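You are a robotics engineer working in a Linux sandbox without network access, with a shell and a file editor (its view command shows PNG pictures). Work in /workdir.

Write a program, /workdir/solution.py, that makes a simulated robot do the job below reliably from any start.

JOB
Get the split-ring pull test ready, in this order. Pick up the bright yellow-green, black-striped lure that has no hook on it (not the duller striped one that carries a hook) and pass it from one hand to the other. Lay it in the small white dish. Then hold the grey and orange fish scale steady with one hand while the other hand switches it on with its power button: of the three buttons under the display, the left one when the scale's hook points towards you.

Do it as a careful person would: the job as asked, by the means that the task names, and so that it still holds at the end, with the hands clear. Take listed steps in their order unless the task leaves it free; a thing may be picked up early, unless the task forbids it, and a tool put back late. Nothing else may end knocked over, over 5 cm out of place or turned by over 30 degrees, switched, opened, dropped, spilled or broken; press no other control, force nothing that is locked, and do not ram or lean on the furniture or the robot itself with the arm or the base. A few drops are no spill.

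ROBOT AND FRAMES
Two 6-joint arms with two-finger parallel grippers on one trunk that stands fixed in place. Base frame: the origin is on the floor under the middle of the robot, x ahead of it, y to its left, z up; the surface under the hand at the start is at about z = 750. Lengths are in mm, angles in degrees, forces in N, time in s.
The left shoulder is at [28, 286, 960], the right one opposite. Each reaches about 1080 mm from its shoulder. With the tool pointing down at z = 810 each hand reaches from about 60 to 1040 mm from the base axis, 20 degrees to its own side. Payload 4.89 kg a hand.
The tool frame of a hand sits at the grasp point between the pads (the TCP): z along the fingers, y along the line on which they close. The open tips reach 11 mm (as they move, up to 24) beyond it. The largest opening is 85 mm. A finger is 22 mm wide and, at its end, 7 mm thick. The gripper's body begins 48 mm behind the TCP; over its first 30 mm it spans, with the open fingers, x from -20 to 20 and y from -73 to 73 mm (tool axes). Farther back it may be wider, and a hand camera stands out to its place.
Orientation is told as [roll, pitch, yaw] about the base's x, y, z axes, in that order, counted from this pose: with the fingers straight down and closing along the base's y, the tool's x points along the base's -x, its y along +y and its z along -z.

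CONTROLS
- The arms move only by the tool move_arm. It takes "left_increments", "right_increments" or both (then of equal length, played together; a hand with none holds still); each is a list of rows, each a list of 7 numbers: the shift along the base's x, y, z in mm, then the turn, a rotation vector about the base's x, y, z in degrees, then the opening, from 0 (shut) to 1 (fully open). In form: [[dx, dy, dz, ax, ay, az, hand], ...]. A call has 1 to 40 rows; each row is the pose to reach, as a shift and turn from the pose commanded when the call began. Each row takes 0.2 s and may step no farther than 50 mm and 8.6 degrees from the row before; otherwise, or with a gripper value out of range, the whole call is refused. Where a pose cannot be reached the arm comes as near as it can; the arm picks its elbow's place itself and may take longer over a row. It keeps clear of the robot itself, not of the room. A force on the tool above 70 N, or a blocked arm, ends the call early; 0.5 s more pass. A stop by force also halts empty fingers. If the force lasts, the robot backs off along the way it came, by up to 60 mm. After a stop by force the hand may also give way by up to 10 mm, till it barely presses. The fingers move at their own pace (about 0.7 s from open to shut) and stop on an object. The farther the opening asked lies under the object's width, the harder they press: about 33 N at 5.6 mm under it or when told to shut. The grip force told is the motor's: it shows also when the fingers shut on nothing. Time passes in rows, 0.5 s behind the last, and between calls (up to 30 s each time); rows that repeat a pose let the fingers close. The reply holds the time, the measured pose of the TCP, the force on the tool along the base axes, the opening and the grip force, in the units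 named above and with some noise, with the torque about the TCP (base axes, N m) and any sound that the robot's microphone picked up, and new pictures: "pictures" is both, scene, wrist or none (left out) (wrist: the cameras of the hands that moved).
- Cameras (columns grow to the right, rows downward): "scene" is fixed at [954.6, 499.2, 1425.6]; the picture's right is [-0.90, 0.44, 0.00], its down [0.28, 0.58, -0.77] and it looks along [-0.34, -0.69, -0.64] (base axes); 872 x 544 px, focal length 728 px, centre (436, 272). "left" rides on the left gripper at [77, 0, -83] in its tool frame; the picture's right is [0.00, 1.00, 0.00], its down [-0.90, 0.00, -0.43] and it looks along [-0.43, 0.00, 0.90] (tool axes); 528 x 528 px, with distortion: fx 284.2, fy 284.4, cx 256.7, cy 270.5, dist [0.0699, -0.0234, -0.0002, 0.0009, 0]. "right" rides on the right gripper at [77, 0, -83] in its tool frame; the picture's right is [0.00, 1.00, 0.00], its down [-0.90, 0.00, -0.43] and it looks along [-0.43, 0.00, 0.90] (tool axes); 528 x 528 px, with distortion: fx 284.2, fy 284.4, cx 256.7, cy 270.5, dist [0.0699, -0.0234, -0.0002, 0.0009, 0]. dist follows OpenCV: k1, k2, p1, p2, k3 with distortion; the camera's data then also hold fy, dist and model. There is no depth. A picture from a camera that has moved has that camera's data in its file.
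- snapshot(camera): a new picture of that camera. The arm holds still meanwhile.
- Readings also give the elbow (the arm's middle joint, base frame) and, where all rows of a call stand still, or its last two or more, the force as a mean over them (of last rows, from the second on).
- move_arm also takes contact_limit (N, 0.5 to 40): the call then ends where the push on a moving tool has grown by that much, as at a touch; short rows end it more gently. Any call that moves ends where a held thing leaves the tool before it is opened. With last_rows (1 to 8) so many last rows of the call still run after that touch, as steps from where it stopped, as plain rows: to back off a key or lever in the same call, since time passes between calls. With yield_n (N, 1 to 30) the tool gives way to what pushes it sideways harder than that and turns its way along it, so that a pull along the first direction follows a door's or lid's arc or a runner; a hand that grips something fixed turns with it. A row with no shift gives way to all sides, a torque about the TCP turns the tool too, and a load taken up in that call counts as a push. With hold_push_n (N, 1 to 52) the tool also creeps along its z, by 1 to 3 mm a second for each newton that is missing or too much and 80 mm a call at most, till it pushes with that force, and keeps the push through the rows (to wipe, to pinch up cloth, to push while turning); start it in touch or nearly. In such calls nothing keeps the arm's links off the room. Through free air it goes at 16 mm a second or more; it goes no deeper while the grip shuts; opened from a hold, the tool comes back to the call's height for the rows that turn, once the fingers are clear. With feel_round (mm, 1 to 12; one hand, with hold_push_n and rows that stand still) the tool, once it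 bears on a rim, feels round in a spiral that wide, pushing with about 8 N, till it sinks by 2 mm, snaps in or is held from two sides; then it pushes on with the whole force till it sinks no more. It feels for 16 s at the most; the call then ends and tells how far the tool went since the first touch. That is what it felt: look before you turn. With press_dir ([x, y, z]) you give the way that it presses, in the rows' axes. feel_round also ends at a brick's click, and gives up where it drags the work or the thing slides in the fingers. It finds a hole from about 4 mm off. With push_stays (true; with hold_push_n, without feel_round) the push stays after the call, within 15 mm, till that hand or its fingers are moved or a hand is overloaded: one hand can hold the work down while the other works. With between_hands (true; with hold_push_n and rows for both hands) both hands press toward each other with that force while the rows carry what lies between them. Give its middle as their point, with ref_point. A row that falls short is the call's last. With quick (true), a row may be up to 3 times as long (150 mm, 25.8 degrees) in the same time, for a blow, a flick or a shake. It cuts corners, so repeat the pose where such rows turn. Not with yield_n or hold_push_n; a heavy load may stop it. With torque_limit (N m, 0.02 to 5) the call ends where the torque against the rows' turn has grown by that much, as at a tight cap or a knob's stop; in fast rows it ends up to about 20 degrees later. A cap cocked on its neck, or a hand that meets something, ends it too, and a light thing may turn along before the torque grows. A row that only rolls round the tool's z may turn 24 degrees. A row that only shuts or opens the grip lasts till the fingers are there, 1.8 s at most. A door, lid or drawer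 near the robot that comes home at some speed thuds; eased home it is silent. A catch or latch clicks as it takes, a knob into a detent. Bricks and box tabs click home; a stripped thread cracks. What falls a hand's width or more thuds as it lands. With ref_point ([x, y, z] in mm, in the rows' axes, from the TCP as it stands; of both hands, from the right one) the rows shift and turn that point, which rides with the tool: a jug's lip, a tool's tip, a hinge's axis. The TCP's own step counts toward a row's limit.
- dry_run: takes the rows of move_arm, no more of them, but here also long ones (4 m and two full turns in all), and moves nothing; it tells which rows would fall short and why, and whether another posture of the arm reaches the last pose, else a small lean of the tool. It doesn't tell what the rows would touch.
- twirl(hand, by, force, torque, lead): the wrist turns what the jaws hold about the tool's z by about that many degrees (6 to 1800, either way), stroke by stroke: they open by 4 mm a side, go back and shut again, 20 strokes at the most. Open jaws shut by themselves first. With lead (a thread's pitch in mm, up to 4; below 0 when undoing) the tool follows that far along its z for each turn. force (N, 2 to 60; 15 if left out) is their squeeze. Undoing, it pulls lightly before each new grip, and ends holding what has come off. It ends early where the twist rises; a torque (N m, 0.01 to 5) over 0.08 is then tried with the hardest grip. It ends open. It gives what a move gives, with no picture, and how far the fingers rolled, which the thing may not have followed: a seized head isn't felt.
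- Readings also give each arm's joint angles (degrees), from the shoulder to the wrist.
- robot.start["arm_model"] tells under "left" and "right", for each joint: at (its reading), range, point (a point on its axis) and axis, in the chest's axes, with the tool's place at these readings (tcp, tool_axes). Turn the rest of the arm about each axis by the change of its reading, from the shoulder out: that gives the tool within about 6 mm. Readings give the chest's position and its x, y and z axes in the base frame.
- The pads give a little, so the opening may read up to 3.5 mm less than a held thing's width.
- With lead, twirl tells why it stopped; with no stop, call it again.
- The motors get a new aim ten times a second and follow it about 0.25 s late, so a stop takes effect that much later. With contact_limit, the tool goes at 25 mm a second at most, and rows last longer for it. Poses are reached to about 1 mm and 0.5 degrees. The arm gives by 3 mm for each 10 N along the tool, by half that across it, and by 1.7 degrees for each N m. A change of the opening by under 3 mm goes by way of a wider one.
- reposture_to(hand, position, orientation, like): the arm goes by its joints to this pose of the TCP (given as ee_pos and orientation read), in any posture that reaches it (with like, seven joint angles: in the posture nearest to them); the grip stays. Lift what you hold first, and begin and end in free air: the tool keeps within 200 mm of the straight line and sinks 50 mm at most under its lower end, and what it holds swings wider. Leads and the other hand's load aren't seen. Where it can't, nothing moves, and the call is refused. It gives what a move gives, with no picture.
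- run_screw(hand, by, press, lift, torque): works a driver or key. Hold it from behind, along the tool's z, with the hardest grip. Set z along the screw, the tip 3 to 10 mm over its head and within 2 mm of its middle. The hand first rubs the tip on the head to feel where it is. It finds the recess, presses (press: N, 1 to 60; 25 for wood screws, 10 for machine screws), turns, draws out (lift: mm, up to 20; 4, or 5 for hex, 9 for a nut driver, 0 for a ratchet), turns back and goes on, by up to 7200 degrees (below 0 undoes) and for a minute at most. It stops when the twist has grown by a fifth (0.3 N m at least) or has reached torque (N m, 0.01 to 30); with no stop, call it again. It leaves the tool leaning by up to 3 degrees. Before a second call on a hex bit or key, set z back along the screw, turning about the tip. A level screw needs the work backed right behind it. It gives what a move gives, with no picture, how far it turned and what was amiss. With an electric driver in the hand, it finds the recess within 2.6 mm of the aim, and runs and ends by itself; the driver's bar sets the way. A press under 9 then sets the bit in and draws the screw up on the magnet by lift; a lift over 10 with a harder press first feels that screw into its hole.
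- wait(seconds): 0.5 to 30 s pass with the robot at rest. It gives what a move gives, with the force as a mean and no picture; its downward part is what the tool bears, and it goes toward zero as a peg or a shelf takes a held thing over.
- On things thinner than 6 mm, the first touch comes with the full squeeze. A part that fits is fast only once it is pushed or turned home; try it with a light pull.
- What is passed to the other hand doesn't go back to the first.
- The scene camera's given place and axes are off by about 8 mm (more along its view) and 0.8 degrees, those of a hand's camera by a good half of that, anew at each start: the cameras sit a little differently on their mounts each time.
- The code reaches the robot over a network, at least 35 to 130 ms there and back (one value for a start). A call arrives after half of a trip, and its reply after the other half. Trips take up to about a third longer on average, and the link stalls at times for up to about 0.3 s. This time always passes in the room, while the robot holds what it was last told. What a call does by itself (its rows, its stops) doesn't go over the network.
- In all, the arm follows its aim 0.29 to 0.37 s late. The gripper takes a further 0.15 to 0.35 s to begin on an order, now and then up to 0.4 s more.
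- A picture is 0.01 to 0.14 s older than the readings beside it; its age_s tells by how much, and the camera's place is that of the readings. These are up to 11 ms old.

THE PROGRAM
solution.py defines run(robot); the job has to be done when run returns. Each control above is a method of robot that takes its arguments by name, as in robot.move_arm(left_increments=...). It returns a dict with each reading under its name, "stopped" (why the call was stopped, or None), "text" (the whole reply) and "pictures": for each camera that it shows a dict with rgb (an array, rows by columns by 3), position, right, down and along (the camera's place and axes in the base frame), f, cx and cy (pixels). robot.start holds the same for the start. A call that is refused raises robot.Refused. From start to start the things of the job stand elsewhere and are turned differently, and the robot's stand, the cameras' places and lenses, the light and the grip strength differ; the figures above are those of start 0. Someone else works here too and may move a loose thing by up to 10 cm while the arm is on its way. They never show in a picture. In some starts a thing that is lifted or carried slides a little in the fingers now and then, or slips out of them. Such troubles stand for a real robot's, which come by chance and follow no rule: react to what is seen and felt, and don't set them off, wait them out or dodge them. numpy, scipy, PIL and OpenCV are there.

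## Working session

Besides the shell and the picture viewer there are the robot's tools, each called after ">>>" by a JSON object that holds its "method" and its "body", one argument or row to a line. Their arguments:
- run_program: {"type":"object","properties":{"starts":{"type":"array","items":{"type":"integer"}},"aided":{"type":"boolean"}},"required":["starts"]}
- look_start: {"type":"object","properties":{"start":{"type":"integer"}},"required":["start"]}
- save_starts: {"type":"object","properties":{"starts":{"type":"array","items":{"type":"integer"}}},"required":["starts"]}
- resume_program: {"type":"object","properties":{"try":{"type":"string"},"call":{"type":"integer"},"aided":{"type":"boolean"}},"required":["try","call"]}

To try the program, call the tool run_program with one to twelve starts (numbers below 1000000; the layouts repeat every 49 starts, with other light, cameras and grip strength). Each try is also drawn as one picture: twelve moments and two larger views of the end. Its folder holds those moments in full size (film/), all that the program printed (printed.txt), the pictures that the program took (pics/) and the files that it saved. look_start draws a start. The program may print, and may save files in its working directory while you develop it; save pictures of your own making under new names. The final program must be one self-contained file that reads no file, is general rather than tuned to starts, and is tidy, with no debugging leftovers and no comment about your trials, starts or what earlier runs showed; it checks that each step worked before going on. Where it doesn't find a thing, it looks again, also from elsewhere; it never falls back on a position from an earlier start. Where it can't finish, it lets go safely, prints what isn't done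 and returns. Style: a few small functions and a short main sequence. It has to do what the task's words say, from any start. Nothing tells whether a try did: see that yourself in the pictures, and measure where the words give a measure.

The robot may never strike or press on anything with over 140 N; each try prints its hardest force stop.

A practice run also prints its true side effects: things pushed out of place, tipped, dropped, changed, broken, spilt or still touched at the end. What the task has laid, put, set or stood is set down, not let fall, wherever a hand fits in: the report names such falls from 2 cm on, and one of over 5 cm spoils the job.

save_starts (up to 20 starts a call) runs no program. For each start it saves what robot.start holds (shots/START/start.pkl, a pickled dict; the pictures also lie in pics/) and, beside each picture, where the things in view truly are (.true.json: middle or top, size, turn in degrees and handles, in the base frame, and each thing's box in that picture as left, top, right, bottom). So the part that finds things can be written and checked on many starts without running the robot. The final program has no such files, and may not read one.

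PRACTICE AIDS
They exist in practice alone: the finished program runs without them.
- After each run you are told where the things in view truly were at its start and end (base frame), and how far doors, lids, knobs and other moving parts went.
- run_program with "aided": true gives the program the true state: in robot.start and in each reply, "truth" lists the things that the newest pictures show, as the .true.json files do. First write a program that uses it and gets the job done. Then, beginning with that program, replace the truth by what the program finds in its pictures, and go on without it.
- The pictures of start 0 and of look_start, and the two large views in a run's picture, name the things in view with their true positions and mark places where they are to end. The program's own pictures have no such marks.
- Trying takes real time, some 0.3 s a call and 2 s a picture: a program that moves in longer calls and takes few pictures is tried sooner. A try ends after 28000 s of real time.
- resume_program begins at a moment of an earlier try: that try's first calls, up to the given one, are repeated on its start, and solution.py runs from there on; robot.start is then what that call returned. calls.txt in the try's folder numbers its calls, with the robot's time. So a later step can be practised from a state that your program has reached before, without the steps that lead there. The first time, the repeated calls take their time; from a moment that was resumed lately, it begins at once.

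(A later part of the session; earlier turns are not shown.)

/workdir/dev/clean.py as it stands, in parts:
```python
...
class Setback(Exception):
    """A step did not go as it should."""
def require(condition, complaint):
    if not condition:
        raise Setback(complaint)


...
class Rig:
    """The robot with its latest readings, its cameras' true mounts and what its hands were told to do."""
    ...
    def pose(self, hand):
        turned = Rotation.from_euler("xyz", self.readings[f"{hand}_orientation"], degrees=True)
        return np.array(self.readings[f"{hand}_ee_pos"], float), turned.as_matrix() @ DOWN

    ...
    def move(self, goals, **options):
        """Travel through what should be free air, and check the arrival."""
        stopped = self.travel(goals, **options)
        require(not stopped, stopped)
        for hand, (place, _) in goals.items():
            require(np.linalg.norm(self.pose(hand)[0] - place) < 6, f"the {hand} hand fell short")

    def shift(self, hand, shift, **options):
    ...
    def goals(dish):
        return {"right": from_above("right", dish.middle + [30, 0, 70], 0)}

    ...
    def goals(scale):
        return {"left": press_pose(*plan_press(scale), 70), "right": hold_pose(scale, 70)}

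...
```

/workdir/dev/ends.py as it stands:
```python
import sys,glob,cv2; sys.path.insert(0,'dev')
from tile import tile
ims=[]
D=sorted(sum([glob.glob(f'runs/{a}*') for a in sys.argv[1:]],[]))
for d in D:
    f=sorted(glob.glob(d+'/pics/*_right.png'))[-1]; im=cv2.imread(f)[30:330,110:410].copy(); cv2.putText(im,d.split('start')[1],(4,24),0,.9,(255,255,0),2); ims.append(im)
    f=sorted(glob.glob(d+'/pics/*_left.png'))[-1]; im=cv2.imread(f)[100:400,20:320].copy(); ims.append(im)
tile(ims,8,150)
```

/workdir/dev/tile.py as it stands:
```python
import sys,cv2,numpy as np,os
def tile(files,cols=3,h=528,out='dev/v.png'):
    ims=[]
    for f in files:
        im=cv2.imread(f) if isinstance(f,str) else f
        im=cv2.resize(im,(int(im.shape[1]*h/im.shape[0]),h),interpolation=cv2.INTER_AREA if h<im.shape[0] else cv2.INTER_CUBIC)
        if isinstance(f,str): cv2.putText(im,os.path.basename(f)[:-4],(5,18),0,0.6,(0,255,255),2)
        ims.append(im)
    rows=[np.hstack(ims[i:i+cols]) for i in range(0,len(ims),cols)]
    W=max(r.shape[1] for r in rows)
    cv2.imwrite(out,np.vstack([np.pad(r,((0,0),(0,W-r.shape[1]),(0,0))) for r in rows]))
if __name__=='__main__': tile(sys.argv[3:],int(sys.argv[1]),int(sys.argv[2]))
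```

>>> {"method": "resume_program", "body": {
  "try": "019_start294391",
  "call": 57
}}

```text
start 294391: the program crashed; ended at 119 s after 0 calls; force stops 0; side effects: none; picture: runs/020_start294391/film.png
truly, at the start (base frame, mm): lime lure middle [633.0, 74.0, 756.0], turned -6.0 degrees; trinket dish middle [610.0, -275.0, 762.0], turned 1.0 degrees; fish scale middle [933.0, -22.0, 764.0], turned -87.0 degrees; scale power button middle [925.0, -5.0, 780.0], slid to -0.0 (shut 0.0, open 2.0); treble hook middle [900.0, 196.0, 757.0], turned 170.0 degrees; treble hook middle [908.0, 146.0, 757.0], turned 175.0 degrees; shad lure middle [934.0, 181.0, 757.0], turned -99.0 degrees; scale hook middle [809.0, -29.0, 757.0], turned to -0.1 degrees (shut -100.0, open 100.0); scale ring middle [835.0, -28.0, 764.0], turned to 15.1 degrees (shut -100.0, open 100.0); load stem middle [846.0, -28.0, 764.0], slid to -0.0 (shut -1.0, open 6.0); battery lid middle [878.0, -26.0, 778.0], turned to -0.0 degrees (shut 0.0, open 120.0); battery lid catch middle [865.0, -41.0, 778.0], turned to -0.0 degrees (shut 0.0, open 30.0); small link pack middle [967.0, 115.0, 754.0], turned -77.0 degrees; scale zero button middle [926.0, -23.0, 780.0], slid to -0.0 (shut 0.0, open 2.0); link pack lid middle [1003.0, 120.0, 760.0], turned to -0.0 degrees (shut 0.0, open 170.0); scale unit button middle [927.0, -40.0, 780.0], slid to -0.0 (shut 0.0, open 2.0)
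truly, at the end (base frame, mm): lime lure middle [609.0, -275.0, 768.0], turned -3.0 degrees; trinket dish middle [609.0, -275.0, 762.0], turned 1.0 degrees; fish scale middle [936.0, -22.0, 764.0], turned -87.0 degrees; scale power button middle [928.0, -5.0, 780.0], slid to -0.0 (shut 0.0, open 2.0); scale hook middle [812.0, -29.0, 757.0], turned to 0.1 degrees (shut -100.0, open 100.0); scale ring middle [839.0, -28.0, 764.0], turned to 15.1 degrees (shut -100.0, open 100.0); battery lid catch middle [868.0, -41.0, 778.0], turned to -0.0 degrees (shut 0.0, open 30.0); load stem middle [849.0, -27.0, 764.0], slid to -0.0 (shut -1.0, open 6.0); battery lid middle [881.0, -25.0, 778.0], turned to -0.0 degrees (shut 0.0, open 120.0); treble hook middle [900.0, 196.0, 757.0], turned 170.0 degrees; charging cord middle [910.0, 515.0, 755.0]; scale unit button middle [930.0, -40.0, 780.0], slid to -0.0 (shut 0.0, open 2.0); scale zero button middle [929.0, -23.0, 780.0], slid to -0.0 (shut 0.0, open 2.0); treble hook middle [908.0, 146.0, 757.0], turned 175.0 degrees; mouse pad middle [1009.0, -195.0, 751.0], turned -91.0 degrees; shad lure middle [934.0, 181.0, 757.0], turned -99.0 degrees
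truly, parts that move: scale power button slides from 0 (shut) to 2 (open) mm: -0 at the start, -0 to 1.4 on the way, -0 at the end; scale hook turns from -100 (shut) to 100 (open) degrees: -0.1 at the start, -0.1 to 0.7 on the way, 0.1 at the end; scale ring turns from -100 (shut) to 100 (open) degrees: 15.1 at the start, 15.1 to 15.2 on the way, 15.1 at the end; load stem slides from -1 (shut) to 6 (open) mm: -0 at the start, -0 to -0 on the way, -0 at the end; battery lid turns from 0 (shut) to 120 (open) degrees: -0 at the start, -0 to -0 on the way, -0 at the end; battery lid catch turns from 0 (shut) to 30 (open) degrees: -0 at the start, -0 to -0 on the way, -0 at the end; scale zero button slides from 0 (shut) to 2 (open) mm: -0 at the start, -0 to -0 on the way, -0 at the end; link pack lid turns from 0 (shut) to 170 (open) degrees: -0 at the start, -0 to -0 on the way, -0 at the end
Traceback (most recent call last):
  File "solution.py", line 591, in run
    rig = Rig(robot)
  File "solution.py", line 283, in __init__
    self.overview = robot.start["pictures"]["scene"]
                    ~~~~~~~~~~~~~~~~~~~~~~~^^^^^^^^^
KeyError: 'scene'
```

```bash
cd /workdir && cp dev/clean.py solution.py && cmp solution.py runs/019_start294391/solution.py && echo restored
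```

```text
restored
```

```bash
cd /workdir && cat > solution.py <<'EOF'
def run(robot):
    s = robot.start
    print("stopped", s["stopped"], "pose", s["right_ee_pos"], s["right_orientation"], s["right_force"])
    print(s["text"][:300])
    for _ in range(3):
        r = robot.wait(seconds=0.5)
        print("later", r["right_ee_pos"], r["right_force"])
EOF
```

```text
(no output)
```

>>> {"method": "resume_program", "body": {
  "try": "019_start294391",
  "call": 57
}}

```text
start 294391: the program ran to its end; ended at 122 s after 3 calls; force stops 0; side effects: none; picture: runs/021_start294391/film.png
truly, at the start (base frame, mm): lime lure middle [633.0, 74.0, 756.0], turned -6.0 degrees; trinket dish middle [610.0, -275.0, 762.0], turned 1.0 degrees; fish scale middle [933.0, -22.0, 764.0], turned -87.0 degrees; scale power button middle [925.0, -5.0, 780.0], slid to -0.0 (shut 0.0, open 2.0); treble hook middle [900.0, 196.0, 757.0], turned 170.0 degrees; treble hook middle [908.0, 146.0, 757.0], turned 175.0 degrees; shad lure middle [934.0, 181.0, 757.0], turned -99.0 degrees; scale hook middle [809.0, -29.0, 757.0], turned to -0.1 degrees (shut -100.0, open 100.0); scale ring middle [835.0, -28.0, 764.0], turned to 15.1 degrees (shut -100.0, open 100.0); load stem middle [846.0, -28.0, 764.0], slid to -0.0 (shut -1.0, open 6.0); battery lid middle [878.0, -26.0, 778.0], turned to -0.0 degrees (shut 0.0, open 120.0); battery lid catch middle [865.0, -41.0, 778.0], turned to -0.0 degrees (shut 0.0, open 30.0); small link pack middle [967.0, 115.0, 754.0], turned -77.0 degrees; scale zero button middle [926.0, -23.0, 780.0], slid to -0.0 (shut 0.0, open 2.0); link pack lid middle [1003.0, 120.0, 760.0], turned to -0.0 degrees (shut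 0.0, open 170.0); scale unit button middle [927.0, -40.0, 780.0], slid to -0.0 (shut 0.0, open 2.0)
truly, at the end (base frame, mm): lime lure middle [609.0, -275.0, 768.0], turned -3.0 degrees; trinket dish middle [609.0, -275.0, 762.0], turned 1.0 degrees; fish scale middle [936.0, -22.0, 764.0], turned -87.0 degrees; scale power button middle [928.0, -5.0, 780.0], slid to -0.0 (shut 0.0, open 2.0); scale hook middle [812.0, -29.0, 757.0], turned to 0.1 degrees (shut -100.0, open 100.0); battery lid middle [881.0, -25.0, 778.0], turned to -0.0 degrees (shut 0.0, open 120.0); charging cord middle [910.0, 515.0, 755.0]; scale unit button middle [930.0, -40.0, 780.0], slid to -0.0 (shut 0.0, open 2.0); scale zero button middle [929.0, -23.0, 780.0], slid to -0.0 (shut 0.0, open 2.0); treble hook middle [908.0, 146.0, 757.0], turned 175.0 degrees; mouse pad middle [1009.0, -195.0, 751.0], turned -91.0 degrees; shad lure middle [934.0, 181.0, 757.0], turned -99.0 degrees; computer mouse middle [1028.0, -173.0, 771.0], turned -80.0 degrees; earphone lead middle [992.0, 376.0, 751.0]; scroll wheel middle [1052.0, -169.0, 774.0], turned to 0.0 degrees (shut 0.0, open 360.0)
truly, parts that move: scale power button slides from 0 (shut) to 2 (open) mm: -0 at the start, -0 to -0 on the way, -0 at the end; scale hook turns from -100 (shut) to 100 (open) degrees: -0.1 at the start, -0.1 to 0.1 on the way, 0.1 at the end; scale ring turns from -100 (shut) to 100 (open) degrees: 15.1 at the start, 15.1 to 15.1 on the way, 15.1 at the end; load stem slides from -1 (shut) to 6 (open) mm: -0 at the start, -0 to -0 on the way, -0 at the end; battery lid turns from 0 (shut) to 120 (open) degrees: -0 at the start, -0 to -0 on the way, -0 at the end; battery lid catch turns from 0 (shut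) to 30 (open) degrees: -0 at the start, -0 to -0 on the way, -0 at the end; scale zero button slides from 0 (shut) to 2 (open) mm: -0 at the start, -0 to -0 on the way, -0 at the end; link pack lid turns from 0 (shut) to 170 (open) degrees: -0 at the start, -0 to -0 on the way, -0 at the end
stopped None pose [624.3, -274.7, 864.2] [-0.3, -0.1, -0.4] [0.7, -0.3, 1.5]
t: 118.7
left_ee_pos: [597.7, 352.2, 932.0]
left_orientation: [-0.1, -0.3, 0.1]
left_force: [0.6, 0.2, 0.2]
left_moment: [-0.01, 0.01, 0.02]
left_finger_gap: 0.0
left_gripper_force: 25.5
left_joint angles: [-7.2, 12.0, 0.0, 109.1, 121.4, 89.9, -7.0]
left_elbow: [146.9, 425.9, 1374.7]
right_ee_pos: [
later [624.2, -274.8, 864.4] [0.0, 0.2, 0.2]
later [624.2, -274.8, 864.4] [-0.4, -0.8, 0.2]
later [624.2, -274.8, 864.4] [0.1, -0.2, 0.9]
```

```bash
cd /workdir && cp dev/clean.py solution.py && cmp solution.py runs/019_start294391/solution.py && echo restored
```

```text
restored
```

```bash
cd /workdir && cat > solution.py <<'EOF'
def run(robot):
    s = robot.start
    print("stopped", s["stopped"], s["left_ee_pos"], s["right_ee_pos"], s["right_orientation"], s["right_force"])
    for _ in range(3):
        r = robot.wait(seconds=0.5)
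        print("later", r["left_ee_pos"], r["right_ee_pos"], r["right_orientation"])
    r = robot.move_arm(right_increments=[[0, 0, 0, 0, 0, 0, 1]] * 3, pictures="none")
    print("still", r["left_ee_pos"], r["right_ee_pos"], r["right_orientation"])
    r = robot.move_arm(right_increments=[[7 * k, 35 * k, -15.5 * k, 0, 0, 0, 1] for k in range(1, 5)], pictures="none")
    print("moved by 28 140 -62", r["left_ee_pos"], r["right_ee_pos"], r["right_orientation"])
    r = robot.wait(seconds=1)
    print("later", r["left_ee_pos"], r["right_ee_pos"], r["right_orientation"])
EOF
```

```text
(no output)
```

>>> {"method": "resume_program", "body": {
  "try": "019_start294391",
  "call": 55
}}

```text
start 294391: the program ran to its end; ended at 124 s after 6 calls; force stops 0; side effects: none; picture: runs/022_start294391/film.png
truly, at the start (base frame, mm): lime lure middle [633.0, 74.0, 756.0], turned -6.0 degrees; trinket dish middle [610.0, -275.0, 762.0], turned 1.0 degrees; fish scale middle [933.0, -22.0, 764.0], turned -87.0 degrees; scale power button middle [925.0, -5.0, 780.0], slid to -0.0 (shut 0.0, open 2.0); treble hook middle [900.0, 196.0, 757.0], turned 170.0 degrees; treble hook middle [908.0, 146.0, 757.0], turned 175.0 degrees; shad lure middle [934.0, 181.0, 757.0], turned -99.0 degrees; scale hook middle [809.0, -29.0, 757.0], turned to -0.1 degrees (shut -100.0, open 100.0); scale ring middle [835.0, -28.0, 764.0], turned to 15.1 degrees (shut -100.0, open 100.0); load stem middle [846.0, -28.0, 764.0], slid to -0.0 (shut -1.0, open 6.0); battery lid middle [878.0, -26.0, 778.0], turned to -0.0 degrees (shut 0.0, open 120.0); battery lid catch middle [865.0, -41.0, 778.0], turned to -0.0 degrees (shut 0.0, open 30.0); small link pack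 middle [967.0, 115.0, 754.0], turned -77.0 degrees; scale zero button middle [926.0, -23.0, 780.0], slid to -0.0 (shut 0.0, open 2.0); link pack lid middle [1003.0, 120.0, 760.0], turned to -0.0 degrees (shut 0.0, open 170.0); scale unit button middle [927.0, -40.0, 780.0], slid to -0.0 (shut 0.0, open 2.0)
truly, at the end (base frame, mm): lime lure middle [609.0, -275.0, 768.0], turned -3.0 degrees; trinket dish middle [609.0, -275.0, 762.0], turned 1.0 degrees; fish scale middle [936.0, -22.0, 764.0], turned -87.0 degrees; scale power button middle [928.0, -5.0, 780.0], slid to -0.0 (shut 0.0, open 2.0); scale hook middle [812.0, -29.0, 757.0], turned to 0.1 degrees (shut -100.0, open 100.0); scale ring middle [839.0, -28.0, 764.0], turned to 15.1 degrees (shut -100.0, open 100.0); battery lid catch middle [868.0, -41.0, 778.0], turned to -0.0 degrees (shut 0.0, open 30.0); load stem middle [849.0, -27.0, 764.0], slid to -0.0 (shut -1.0, open 6.0); battery lid middle [881.0, -25.0, 778.0], turned to -0.0 degrees (shut 0.0, open 120.0); treble hook middle [900.0, 196.0, 757.0], turned 170.0 degrees; charging cord middle [910.0, 515.0, 755.0]; scale unit button middle [930.0, -40.0, 780.0], slid to -0.0 (shut 0.0, open 2.0); scale zero button middle [929.0, -23.0, 780.0], slid to -0.0 (shut 0.0, open 2.0); treble hook middle [908.0, 146.0, 757.0], turned 175.0 degrees; mouse pad middle [1009.0, -195.0, 751.0], turned -91.0 degrees; shad lure middle [934.0, 181.0, 757.0], turned -99.0 degrees
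truly, parts that move: scale power button slides from 0 (shut) to 2 (open) mm: -0 at the start, -0 to 1.4 on the way, -0 at the end; scale hook turns from -100 (shut) to 100 (open) degrees: -0.1 at the start, -0.1 to 0.7 on the way, 0.1 at the end; scale ring turns from -100 (shut) to 100 (open) degrees: 15.1 at the start, 15.1 to 15.2 on the way, 15.1 at the end; load stem slides from -1 (shut) to 6 (open) mm: -0 at the start, -0 to -0 on the way, -0 at the end; battery lid turns from 0 (shut) to 120 (open) degrees: -0 at the start, -0 to -0 on the way, -0 at the end; battery lid catch turns from 0 (shut) to 30 (open) degrees: -0 at the start, -0 to -0 on the way, -0 at the end; scale zero button slides from 0 (shut) to 2 (open) mm: -0 at the start, -0 to -0 on the way, -0 at the end; link pack lid turns from 0 (shut) to 170 (open) degrees: -0 at the start, -0 to -0 on the way, -0 at the end
stopped None [597.2, 352.3, 932.2] [599.2, -422.7, 928.4] [0.1, 0.4, 0.0] [0.7, -0.4, 1.4]
later [597.4, 352.1, 932.2] [599.5, -422.9, 928.3] [0.0, 0.5, 0.0]
later [597.4, 352.1, 932.2] [599.5, -422.9, 928.3] [0.0, 0.5, 0.0]
later [597.4, 352.1, 932.2] [599.5, -422.9, 928.3] [0.0, 0.5, 0.0]
still [597.4, 352.1, 932.2] [599.5, -422.9, 928.3] [0.0, 0.5, 0.0]
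moved by 28 140 -62 [597.4, 352.4, 932.2] [626.1, -278.7, 867.1] [0.0, 0.4, 0.0]
later [597.5, 352.4, 932.0] [626.1, -279.1, 867.2] [0.1, 0.3, 0.0]
```

```bash
cd /workdir && cp dev/clean.py solution.py && cmp solution.py runs/019_start294391/solution.py && echo restored
```

```text
restored
```

```bash
cd /workdir && cp dev/clean.py dev/clean_v1.py && python3 - <<'EOF'
s=open('dev/clean.py').read()
old='''        """Travel through what should be free air, and check the arrival."""
        stopped = self.travel(goals, **options)
        require(not stopped, stopped)
        for hand, (place, _) in goals.items():
            require(np.linalg.norm(self.pose(hand)[0] - place) < 6, f"the {hand} hand fell short")
'''
new='''        """Travel through what should be free air and check the arrival; a near miss gets one correction."""
        for tolerance in (4, 8):
            stopped = self.travel(goals, **options)
            require(not stopped, stopped)
            if all(np.linalg.norm(self.pose(hand)[0] - goals[hand][0]) < tolerance for hand in goals):
                return
        raise Setback("a hand fell short")
'''
assert old in s
open('dev/clean.py','w').write(s.replace(old,new))
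EOF
cp dev/clean.py solution.py && cat >> solution.py <<'EOF'


_travel, _move, _run = Rig.travel, Rig.move, run
LOG, DEPTH = [], []


def travel(self, goals, *a, **k):
    r = _travel(self, goals, *a, **k)
    if DEPTH:
        DEPTH[-1].append(max(np.linalg.norm(self.pose(h)[0] - goals[h][0]) for h in goals))
    return r


def move(self, goals, **k):
    DEPTH.append([])
    try:
        _move(self, goals, **k)
    finally:
        LOG.append("".join(h[0] for h in goals) + ">".join(f"{e:.1f}" for e in DEPTH.pop()))


Rig.travel, Rig.move = travel, move


def run(robot):
    _run(robot)
    print(" ".join(LOG))
EOF
```

```text
(no output)
```

>>> {"method": "run_program", "body": {
  "starts": [294391,7321,52817,140903,333977,777013]
}}

```text
start 294391: the program ran to its end; ended at 122 s after 64 calls; force stops 0; side effects: none; picture: runs/023_start294391/film.png
truly, at the start (base frame, mm): lime lure middle [633.0, 74.0, 756.0], turned -6.0 degrees; trinket dish middle [610.0, -275.0, 762.0], turned 1.0 degrees; fish scale middle [933.0, -22.0, 764.0], turned -87.0 degrees; scale power button middle [925.0, -5.0, 780.0], slid to -0.0 (shut 0.0, open 2.0); treble hook middle [900.0, 196.0, 757.0], turned 170.0 degrees; treble hook middle [908.0, 146.0, 757.0], turned 175.0 degrees; shad lure middle [934.0, 181.0, 757.0], turned -99.0 degrees; scale hook middle [809.0, -29.0, 757.0], turned to -0.1 degrees (shut -100.0, open 100.0); scale ring middle [835.0, -28.0, 764.0], turned to 15.1 degrees (shut -100.0, open 100.0); load stem middle [846.0, -28.0, 764.0], slid to -0.0 (shut -1.0, open 6.0); battery lid middle [878.0, -26.0, 778.0], turned to -0.0 degrees (shut 0.0, open 120.0); battery lid catch middle [865.0, -41.0, 778.0], turned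 to -0.0 degrees (shut 0.0, open 30.0); small link pack middle [967.0, 115.0, 754.0], turned -77.0 degrees; scale zero button middle [926.0, -23.0, 780.0], slid to -0.0 (shut 0.0, open 2.0); link pack lid middle [1003.0, 120.0, 760.0], turned to -0.0 degrees (shut 0.0, open 170.0); scale unit button middle [927.0, -40.0, 780.0], slid to -0.0 (shut 0.0, open 2.0)
truly, at the end (base frame, mm): lime lure middle [607.0, -277.0, 768.0], turned 5.0 degrees; trinket dish middle [609.0, -275.0, 762.0], turned 0.0 degrees; fish scale middle [935.0, -23.0, 764.0], turned -87.0 degrees; scale power button middle [927.0, -6.0, 780.0], slid to -0.0 (shut 0.0, open 2.0); treble hook middle [908.0, 146.0, 757.0], turned 175.0 degrees; shad lure middle [934.0, 181.0, 757.0], turned -99.0 degrees
truly, parts that move: scale power button slides from 0 (shut) to 2 (open) mm: -0 at the start, -0 to 1.5 on the way, -0 at the end; scale hook turns from -100 (shut) to 100 (open) degrees: -0.1 at the start, -2.5 to -0.1 on the way, -0.6 at the end; scale ring turns from -100 (shut) to 100 (open) degrees: 15.1 at the start, 15 to 15.1 on the way, 15.1 at the end; load stem slides from -1 (shut) to 6 (open) mm: -0 at the start, -0 to -0 on the way, -0 at the end; battery lid turns from 0 (shut) to 120 (open) degrees: -0 at the start, -0 to -0 on the way, -0 at the end; battery lid catch turns from 0 (shut) to 30 (open) degrees: -0 at the start, -0 to -0 on the way, -0 at the end; scale zero button slides from 0 (shut) to 2 (open) mm: -0 at the start, -0 to -0 on the way, -0 at the end; link pack lid turns from 0 (shut) to 170 (open) degrees: -0 at the start, -0 to -0 on the way, -0 at the end
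Done.
lr4.2>1.6 l3.1 l1.2 l3.0 lr3.1 r1.6 r2.3 l2.6 r2.0 r1.6 r1.0 lr2.4 lr0.4 r1.7 l0.7 l2.6 l1.9 r2.6 r1.2

start 7321: the program ran to its end; ended at 123 s after 63 calls; force stops 0; side effects: none; picture: runs/023_start7321/film.png
truly, at the start (base frame, mm): lime lure middle [696.0, 141.0, 756.0], turned 107.0 degrees; trinket dish middle [650.0, -184.0, 762.0], turned 169.0 degrees; fish scale middle [905.0, 15.0, 764.0], turned -91.0 degrees; scale power button middle [899.0, 33.0, 780.0], slid to -0.0 (shut 0.0, open 2.0); treble hook middle [850.0, 246.0, 757.0], turned 170.0 degrees; shad lure middle [884.0, 231.0, 757.0], turned -99.0 degrees; treble hook middle [858.0, 196.0, 757.0], turned 175.0 degrees; earphone lead middle [942.0, 426.0, 751.0]; charging cord middle [860.0, 565.0, 755.0]; perch lure middle [971.0, 316.0, 757.0], turned -81.0 degrees; left earbud cord middle [956.0, 479.0, 753.0]; pliers middle [993.0, -502.0, 758.0], turned -82.0 degrees; earbud middle [935.0, 537.0, 756.0], turned 125.0 degrees; small link pack middle [917.0, 166.0, 754.0], turned -77.0 degrees; treble hook middle [979.0, 251.0, 758.0], turned -88.0 degrees; right earbud cord middle [1004.0, 407.0, 752.0]
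truly, at the end (base frame, mm): lime lure middle [648.0, -183.0, 768.0], turned -1.0 degrees; trinket dish middle [649.0, -183.0, 762.0], turned 170.0 degrees; fish scale middle [905.0, 16.0, 764.0], turned -90.0 degrees; scale power button middle [898.0, 33.0, 780.0], slid to -0.0 (shut 0.0, open 2.0); treble hook middle [850.0, 246.0, 757.0], turned 170.0 degrees; treble hook middle [858.0, 196.0, 757.0], turned 175.0 degrees; shad lure middle [884.0, 231.0, 757.0], turned -99.0 degrees; charging cord middle [860.0, 565.0, 755.0]; earphone lead middle [942.0, 426.0, 751.0]; perch lure middle [971.0, 316.0, 757.0], turned -81.0 degrees; small link pack middle [917.0, 166.0, 754.0], turned -77.0 degrees; left earbud cord middle [956.0, 479.0, 753.0]; scale hook middle [781.0, 16.0, 757.0], turned to -1.3 degrees (shut -100.0, open 100.0); earbud middle [935.0, 537.0, 756.0], turned 125.0 degrees; scale ring middle [807.0, 15.0, 764.0], turned to 15.1 degrees (shut -100.0, open 100.0); pliers middle [993.0, -502.0, 758.0], turned -82.0 degrees
truly, parts that move: scale power button slides from 0 (shut) to 2 (open) mm: -0 at the start, -0 to 1.4 on the way, -0 at the end; scale hook turns from -100 (shut) to 100 (open) degrees: -0.1 at the start, -3.2 to -0.1 on the way, -1.3 at the end; scale ring turns from -100 (shut) to 100 (open) degrees: 15.1 at the start, 15.1 to 15.1 on the way, 15.1 at the end; battery lid turns from 0 (shut) to 120 (open) degrees: -0 at the start, -0 to -0 on the way, -0 at the end; scale zero button slides from 0 (shut) to 2 (open) mm: -0 at the start, -0 to -0 on the way, -0 at the end; scale unit button slides from 0 (shut) to 2 (open) mm: -0 at the start, -0 to -0 on the way, -0 at the end; link pack lid turns from 0 (shut) to 170 (open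) degrees: -0 at the start, -0 to -0 on the way, -0 at the end; scroll wheel turns from 0 (shut) to 360 (open) degrees: 0 at the start, 0 to 0 on the way, 0 at the end
Done.
lr1.9 l0.3 l1.5 l1.7 lr1.8 r0.7 r0.5 l0.5 r1.6 r1.6 r1.6 lr2.0 lr1.0 r1.8 l1.5 l1.0 l2.0 r1.6 r1.4

start 52817: the program ran to its end; ended at 135 s after 63 calls; force stops 0; side effects: none; picture: runs/023_start52817/film.png
truly, at the start (base frame, mm): lime lure middle [613.0, 293.0, 756.0], turned -162.0 degrees; trinket dish middle [682.0, 47.0, 762.0], turned -114.0 degrees; fish scale middle [966.0, -6.0, 764.0], turned -115.0 degrees; scale power button middle [967.0, 12.0, 780.0], slid to -0.0 (shut 0.0, open 2.0); scale hook middle [853.0, 47.0, 757.0], turned to -0.1 degrees (shut -100.0, open 100.0); battery lid middle [916.0, 17.0, 778.0], turned to -0.0 degrees (shut 0.0, open 120.0); scale unit button middle [952.0, -19.0, 780.0], slid to -0.0 (shut 0.0, open 2.0); scale zero button middle [960.0, -3.0, 780.0], slid to -0.0 (shut 0.0, open 2.0); mouse pad middle [1059.0, -195.0, 751.0], turned -91.0 degrees; computer mouse middle [1078.0, -173.0, 771.0], turned -80.0 degrees
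truly, at the end (base frame, mm): lime lure middle [678.0, 46.0, 768.0], turned 3.0 degrees; trinket dish middle [681.0, 47.0, 762.0], turned -114.0 degrees; fish scale middle [966.0, -7.0, 764.0], turned -114.0 degrees; scale power button middle [967.0, 12.0, 780.0], slid to -0.0 (shut 0.0, open 2.0); treble hook middle [950.0, 196.0, 757.0], turned 170.0 degrees; scale hook middle [853.0, 46.0, 757.0], turned to -2.6 degrees (shut -100.0, open 100.0); treble hook middle [958.0, 146.0, 757.0], turned 175.0 degrees
truly, parts that move: scale power button slides from 0 (shut) to 2 (open) mm: -0 at the start, -0 to 1.4 on the way, -0 at the end; scale hook turns from -100 (shut) to 100 (open) degrees: -0.1 at the start, -2.7 to -0.1 on the way, -2.6 at the end; battery lid turns from 0 (shut) to 120 (open) degrees: -0 at the start, -0 to -0 on the way, -0 at the end; scale unit button slides from 0 (shut) to 2 (open) mm: -0 at the start, -0 to -0 on the way, -0 at the end; scale zero button slides from 0 (shut) to 2 (open) mm: -0 at the start, -0 to -0 on the way, -0 at the end; link pack lid turns from 0 (shut) to 170 (open) degrees: -0 at the start, -0 to -0 on the way, -0 at the end; scroll wheel turns from 0 (shut) to 360 (open) degrees: 0 at the start, 0 to 0 on the way, 0 at the end; scale ring turns from -100 (shut) to 100 (open) degrees: 15.1 at the start, 15 to 15.1 on the way, 15.1 at the end
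Done.
lr2.6 l0.8 l1.5 l0.5 lr1.4 r1.4 r2.0 l3.1 r1.0 r0.7 r2.0 lr1.0 lr1.0 r1.4 l1.8 l1.0 l1.1 r2.7 r0.8

start 140903: the program ran to its end; ended at 127 s after 63 calls; force stops 0; side effects: none; picture: runs/023_start140903/film.png
truly, at the start (base frame, mm): lime lure middle [781.0, 35.0, 756.0], turned 42.0 degrees; trinket dish middle [656.0, -232.0, 762.0], turned 31.0 degrees; fish scale middle [1032.0, -48.0, 764.0], turned -82.0 degrees; scale power button middle [1023.0, -31.0, 780.0], slid to -0.0 (shut 0.0, open 2.0); scale hook middle [909.0, -65.0, 757.0], turned to -0.1 degrees (shut -100.0, open 100.0); battery lid middle [978.0, -56.0, 778.0], turned to -0.0 degrees (shut 0.0, open 120.0)
truly, at the end (base frame, mm): lime lure middle [651.0, -231.0, 768.0], turned -1.0 degrees; trinket dish middle [654.0, -232.0, 762.0], turned 30.0 degrees; fish scale middle [1033.0, -47.0, 764.0], turned -81.0 degrees; scale power button middle [1024.0, -31.0, 780.0], slid to -0.0 (shut 0.0, open 2.0); laptop charger middle [625.0, 740.0, 800.0], turned -90.0 degrees; charging cord middle [960.0, 465.0, 755.0]
truly, parts that move: scale power button slides from 0 (shut) to 2 (open) mm: -0 at the start, -0 to 1.3 on the way, -0 at the end; scale hook turns from -100 (shut) to 100 (open) degrees: -0.1 at the start, -2.5 to -0.1 on the way, -1.2 at the end; battery lid turns from 0 (shut) to 120 (open) degrees: -0 at the start, -0 to -0 on the way, -0 at the end; scale zero button slides from 0 (shut) to 2 (open) mm: -0 at the start, -0 to -0 on the way, -0 at the end; scale unit button slides from 0 (shut) to 2 (open) mm: -0 at the start, -0 to -0 on the way, -0 at the end; link pack lid turns from 0 (shut) to 170 (open) degrees: -0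 at the start, -0 to -0 on the way, -0 at the end; scale ring turns from -100 (shut) to 100 (open) degrees: 15.1 at the start, 14.3 to 15.2 on the way, 15.1 at the end; load stem slides from -1 (shut) to 6 (open) mm: -0 at the start, -0 to -0 on the way, -0 at the end
Done.
lr2.1 l1.8 l0.9 l2.7 lr0.7 r1.5 r0.7 l2.4 r1.9 r0.8 r2.0 lr2.0 lr1.1 r1.8 l1.1 l1.3 l1.2 r2.3 r0.6

start 333977: the program ran to its end; ended at 127 s after 64 calls; force stops 0; side effects: none; picture: runs/023_start333977/film.png
truly, at the start (base frame, mm): lime lure middle [690.0, -34.0, 756.0], turned 4.0 degrees; trinket dish middle [596.0, -135.0, 762.0], turned 101.0 degrees; fish scale middle [955.0, 15.0, 764.0], turned -91.0 degrees; scale power button middle [949.0, 32.0, 780.0], slid to -0.0 (shut 0.0, open 2.0); treble hook middle [900.0, 246.0, 757.0], turned 170.0 degrees; treble hook middle [908.0, 196.0, 757.0], turned 175.0 degrees; scale hook middle [831.0, 17.0, 757.0], turned to -0.1 degrees (shut -100.0, open 100.0); shad lure middle [934.0, 231.0, 757.0], turned -99.0 degrees; battery lid middle [900.0, 15.0, 778.0], turned to -0.0 degrees (shut 0.0, open 120.0)
truly, at the end (base frame, mm): lime lure middle [593.0, -135.0, 768.0], turned -2.0 degrees; trinket dish middle [595.0, -134.0, 762.0], turned 102.0 degrees; fish scale middle [955.0, 16.0, 764.0], turned -91.0 degrees; scale power button middle [949.0, 33.0, 780.0], slid to -0.0 (shut 0.0, open 2.0); treble hook middle [900.0, 246.0, 757.0], turned 170.0 degrees; treble hook middle [908.0, 196.0, 757.0], turned 175.0 degrees; shad lure middle [934.0, 231.0, 757.0], turned -99.0 degrees; charging cord middle [910.0, 565.0, 755.0]; earphone lead middle [992.0, 426.0, 751.0]; scale hook middle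 [831.0, 17.0, 757.0], turned to 1.7 degrees (shut -100.0, open 100.0)
truly, parts that move: scale power button slides from 0 (shut) to 2 (open) mm: -0 at the start, -0 to 1.5 on the way, -0 at the end; scale hook turns from -100 (shut) to 100 (open) degrees: -0.1 at the start, -0.1 to 1.7 on the way, 1.7 at the end; battery lid turns from 0 (shut) to 120 (open) degrees: -0 at the start, -0 to -0 on the way, -0 at the end; scale unit button slides from 0 (shut) to 2 (open) mm: -0 at the start, -0 to -0 on the way, -0 at the end; scale zero button slides from 0 (shut) to 2 (open) mm: -0 at the start, -0 to -0 on the way, -0 at the end; scroll wheel turns from 0 (shut) to 360 (open) degrees: 0 at the start, 0 to 0 on the way, 0 at the end; link pack lid turns from 0 (shut) to 170 (open) degrees: -0 at the start, -0 to -0 on the way, -0 at the end; scale ring turns from -100 (shut) to 100 (open) degrees: 15.1 at the start, 15.1 to 15.1 on the way, 15.1 at the end
Done.
lr2.8 l3.1 l0.8 l1.1 lr1.4 r1.0 r1.6 l4.1>1.0 r1.9 r1.0 r2.1 lr1.4 lr0.9 r1.0 l1.6 l0.7 l1.1 r2.5 r1.3

start 777013: the program ran to its end; ended at 125 s after 64 calls; force stops 0; side effects: none; picture: runs/023_start777013/film.png
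truly, at the start (base frame, mm): lime lure middle [696.0, 141.0, 756.0], turned 107.0 degrees; trinket dish middle [650.0, -184.0, 762.0], turned 169.0 degrees; fish scale middle [905.0, 15.0, 764.0], turned -91.0 degrees; scale power button middle [899.0, 32.0, 780.0], slid to -0.0 (shut 0.0, open 2.0); treble hook middle [850.0, 246.0, 757.0], turned 170.0 degrees; treble hook middle [858.0, 196.0, 757.0], turned 175.0 degrees; shad lure middle [884.0, 231.0, 757.0], turned -99.0 degrees; scale hook middle [781.0, 17.0, 757.0], turned to -0.1 degrees (shut -100.0, open 100.0); scale ring middle [807.0, 16.0, 764.0], turned to 15.1 degrees (shut -100.0, open 100.0); load stem middle [818.0, 16.0, 764.0], slid to -0.0 (shut -1.0, open 6.0); battery lid middle [850.0, 15.0, 778.0], turned to -0.0 degrees (shut 0.0, open 120.0); small link pack middle [917.0, 165.0, 754.0], turned -77.0 degrees; battery lid catch middle [836.0, 1.0, 778.0], turned to -0.0 degrees (shut 0.0, open 30.0); link pack lid middle [953.0, 170.0, 760.0], turned to -0.0 degrees (shut 0.0, open 170.0); scale zero button middle [898.0, 15.0, 780.0], slid to -0.0 (shut 0.0, open 2.0); treble hook middle [980.0, 251.0, 758.0], turned -88.0 degrees
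truly, at the end (base frame, mm): lime lure middle [649.0, -183.0, 768.0], turned 2.0 degrees; trinket dish middle [650.0, -184.0, 762.0], turned 168.0 degrees; fish scale middle [907.0, 14.0, 764.0], turned -91.0 degrees; scale power button middle [901.0, 32.0, 780.0], slid to -0.0 (shut 0.0, open 2.0); treble hook middle [850.0, 246.0, 757.0], turned 170.0 degrees; treble hook middle [858.0, 196.0, 757.0], turned 175.0 degrees; shad lure middle [884.0, 231.0, 757.0], turned -99.0 degrees; charging cord middle [860.0, 565.0, 755.0]; earphone lead middle [942.0, 426.0, 751.0]; perch lure middle [971.0, 316.0, 757.0], turned -81.0 degrees; small link pack middle [917.0, 165.0, 754.0], turned -77.0 degrees; left earbud cord middle [956.0, 479.0, 753.0]; scale hook middle [783.0, 16.0, 757.0], turned to -0.1 degrees (shut -100.0, open 100.0); earbud middle [935.0, 537.0, 756.0], turned 125.0 degrees; pliers middle [992.0, -502.0, 758.0], turned -82.0 degrees; scale ring middle [809.0, 15.0, 764.0], turned to 15.1 degrees (shut -100.0, open 100.0)
truly, parts that move: scale power button slides from 0 (shut) to 2 (open) mm: -0 at the start, -0 to 1.5 on the way, -0 at the end; scale hook turns from -100 (shut) to 100 (open) degrees: -0.1 at the start, -0.1 to 0.2 on the way, -0.1 at the end; scale ring turns from -100 (shut) to 100 (open) degrees: 15.1 at the start, 15 to 15.1 on the way, 15.1 at the end; load stem slides from -1 (shut) to 6 (open) mm: -0 at the start, -0 to -0 on the way, -0 at the end; battery lid turns from 0 (shut) to 120 (open) degrees: -0 at the start, -0 to -0 on the way, -0 at the end; battery lid catch turns from 0 (shut) to 30 (open) degrees: -0 at the start, -0 to -0 on the way, -0 at the end; link pack lid turns from 0 (shut) to 170 (open) degrees: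 -0 at the start, -0 to -0 on the way, -0 at the end; scale zero button slides from 0 (shut) to 2 (open) mm: -0 at the start, -0 to -0 on the way, -0 at the end
Done.
lr2.5 l3.1 l1.0 l1.0 lr2.6 r2.4 r1.3 l2.6 r3.0 r0.9 r0.5 lr1.4 lr2.1 r3.5 l2.8 l2.6 l0.9 r4.3>1.2 r1.4
```

```bash
cd /workdir && cp dev/clean.py solution.py && ls runs | tail -6 && python3 dev/ends.py 023
```

```text
023_start140903
023_start294391
023_start333977
023_start52817
023_start7321
023_start777013
```

View /workdir/dev/v.png

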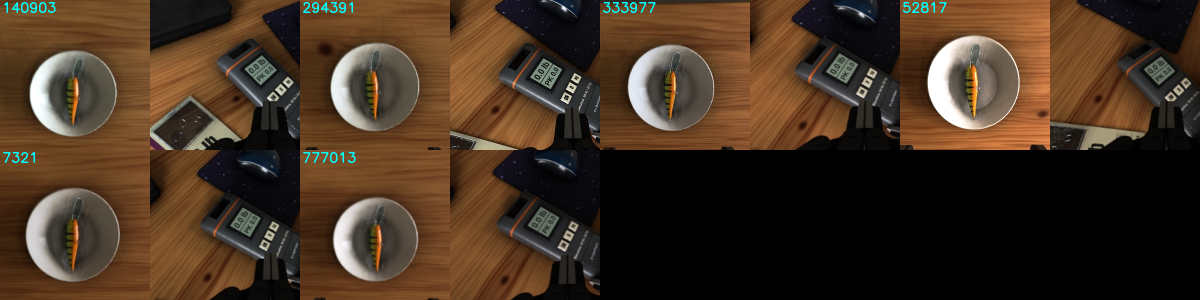

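```bash
cd /workdir && cmp solution.py dev/clean.py && diff dev/clean_v1.py solution.py; python3 - <<'EOF'
import glob
used={int(d.split('start')[1]) for d in glob.glob('runs/*_start*')}|{int(d.split('/')[-1]) for d in glob.glob('shots/*') if d.split('/')[-1].isdigit()}
L=[2458,15733,41209,88126,129450,203871,267344,350618,472903,615287,749931,893562]
print([n%49 for n in L],[n for n in L if n in used])
EOF
```

```text
326,330c326,332
<         """Travel through what should be free air, and check the arrival."""
<         stopped = self.travel(goals, **options)
<         require(not stopped, stopped)
<         for hand, (place, _) in goals.items():
<             require(np.linalg.norm(self.pose(hand)[0] - place) < 6, f"the {hand} hand fell short")
---
>         """Travel through what should be free air and check the arrival; a near miss gets one correction."""
>         for tolerance in (4, 8):
>             stopped = self.travel(goals, **options)
>             require(not stopped, stopped)
>             if all(np.linalg.norm(self.pose(hand)[0] - goals[hand][0]) < tolerance for hand in goals):
>                 return
>         raise Setback("a hand fell short")
[8, 4, 0, 24, 41, 31, 0, 23, 4, 43, 35, 47] []
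```

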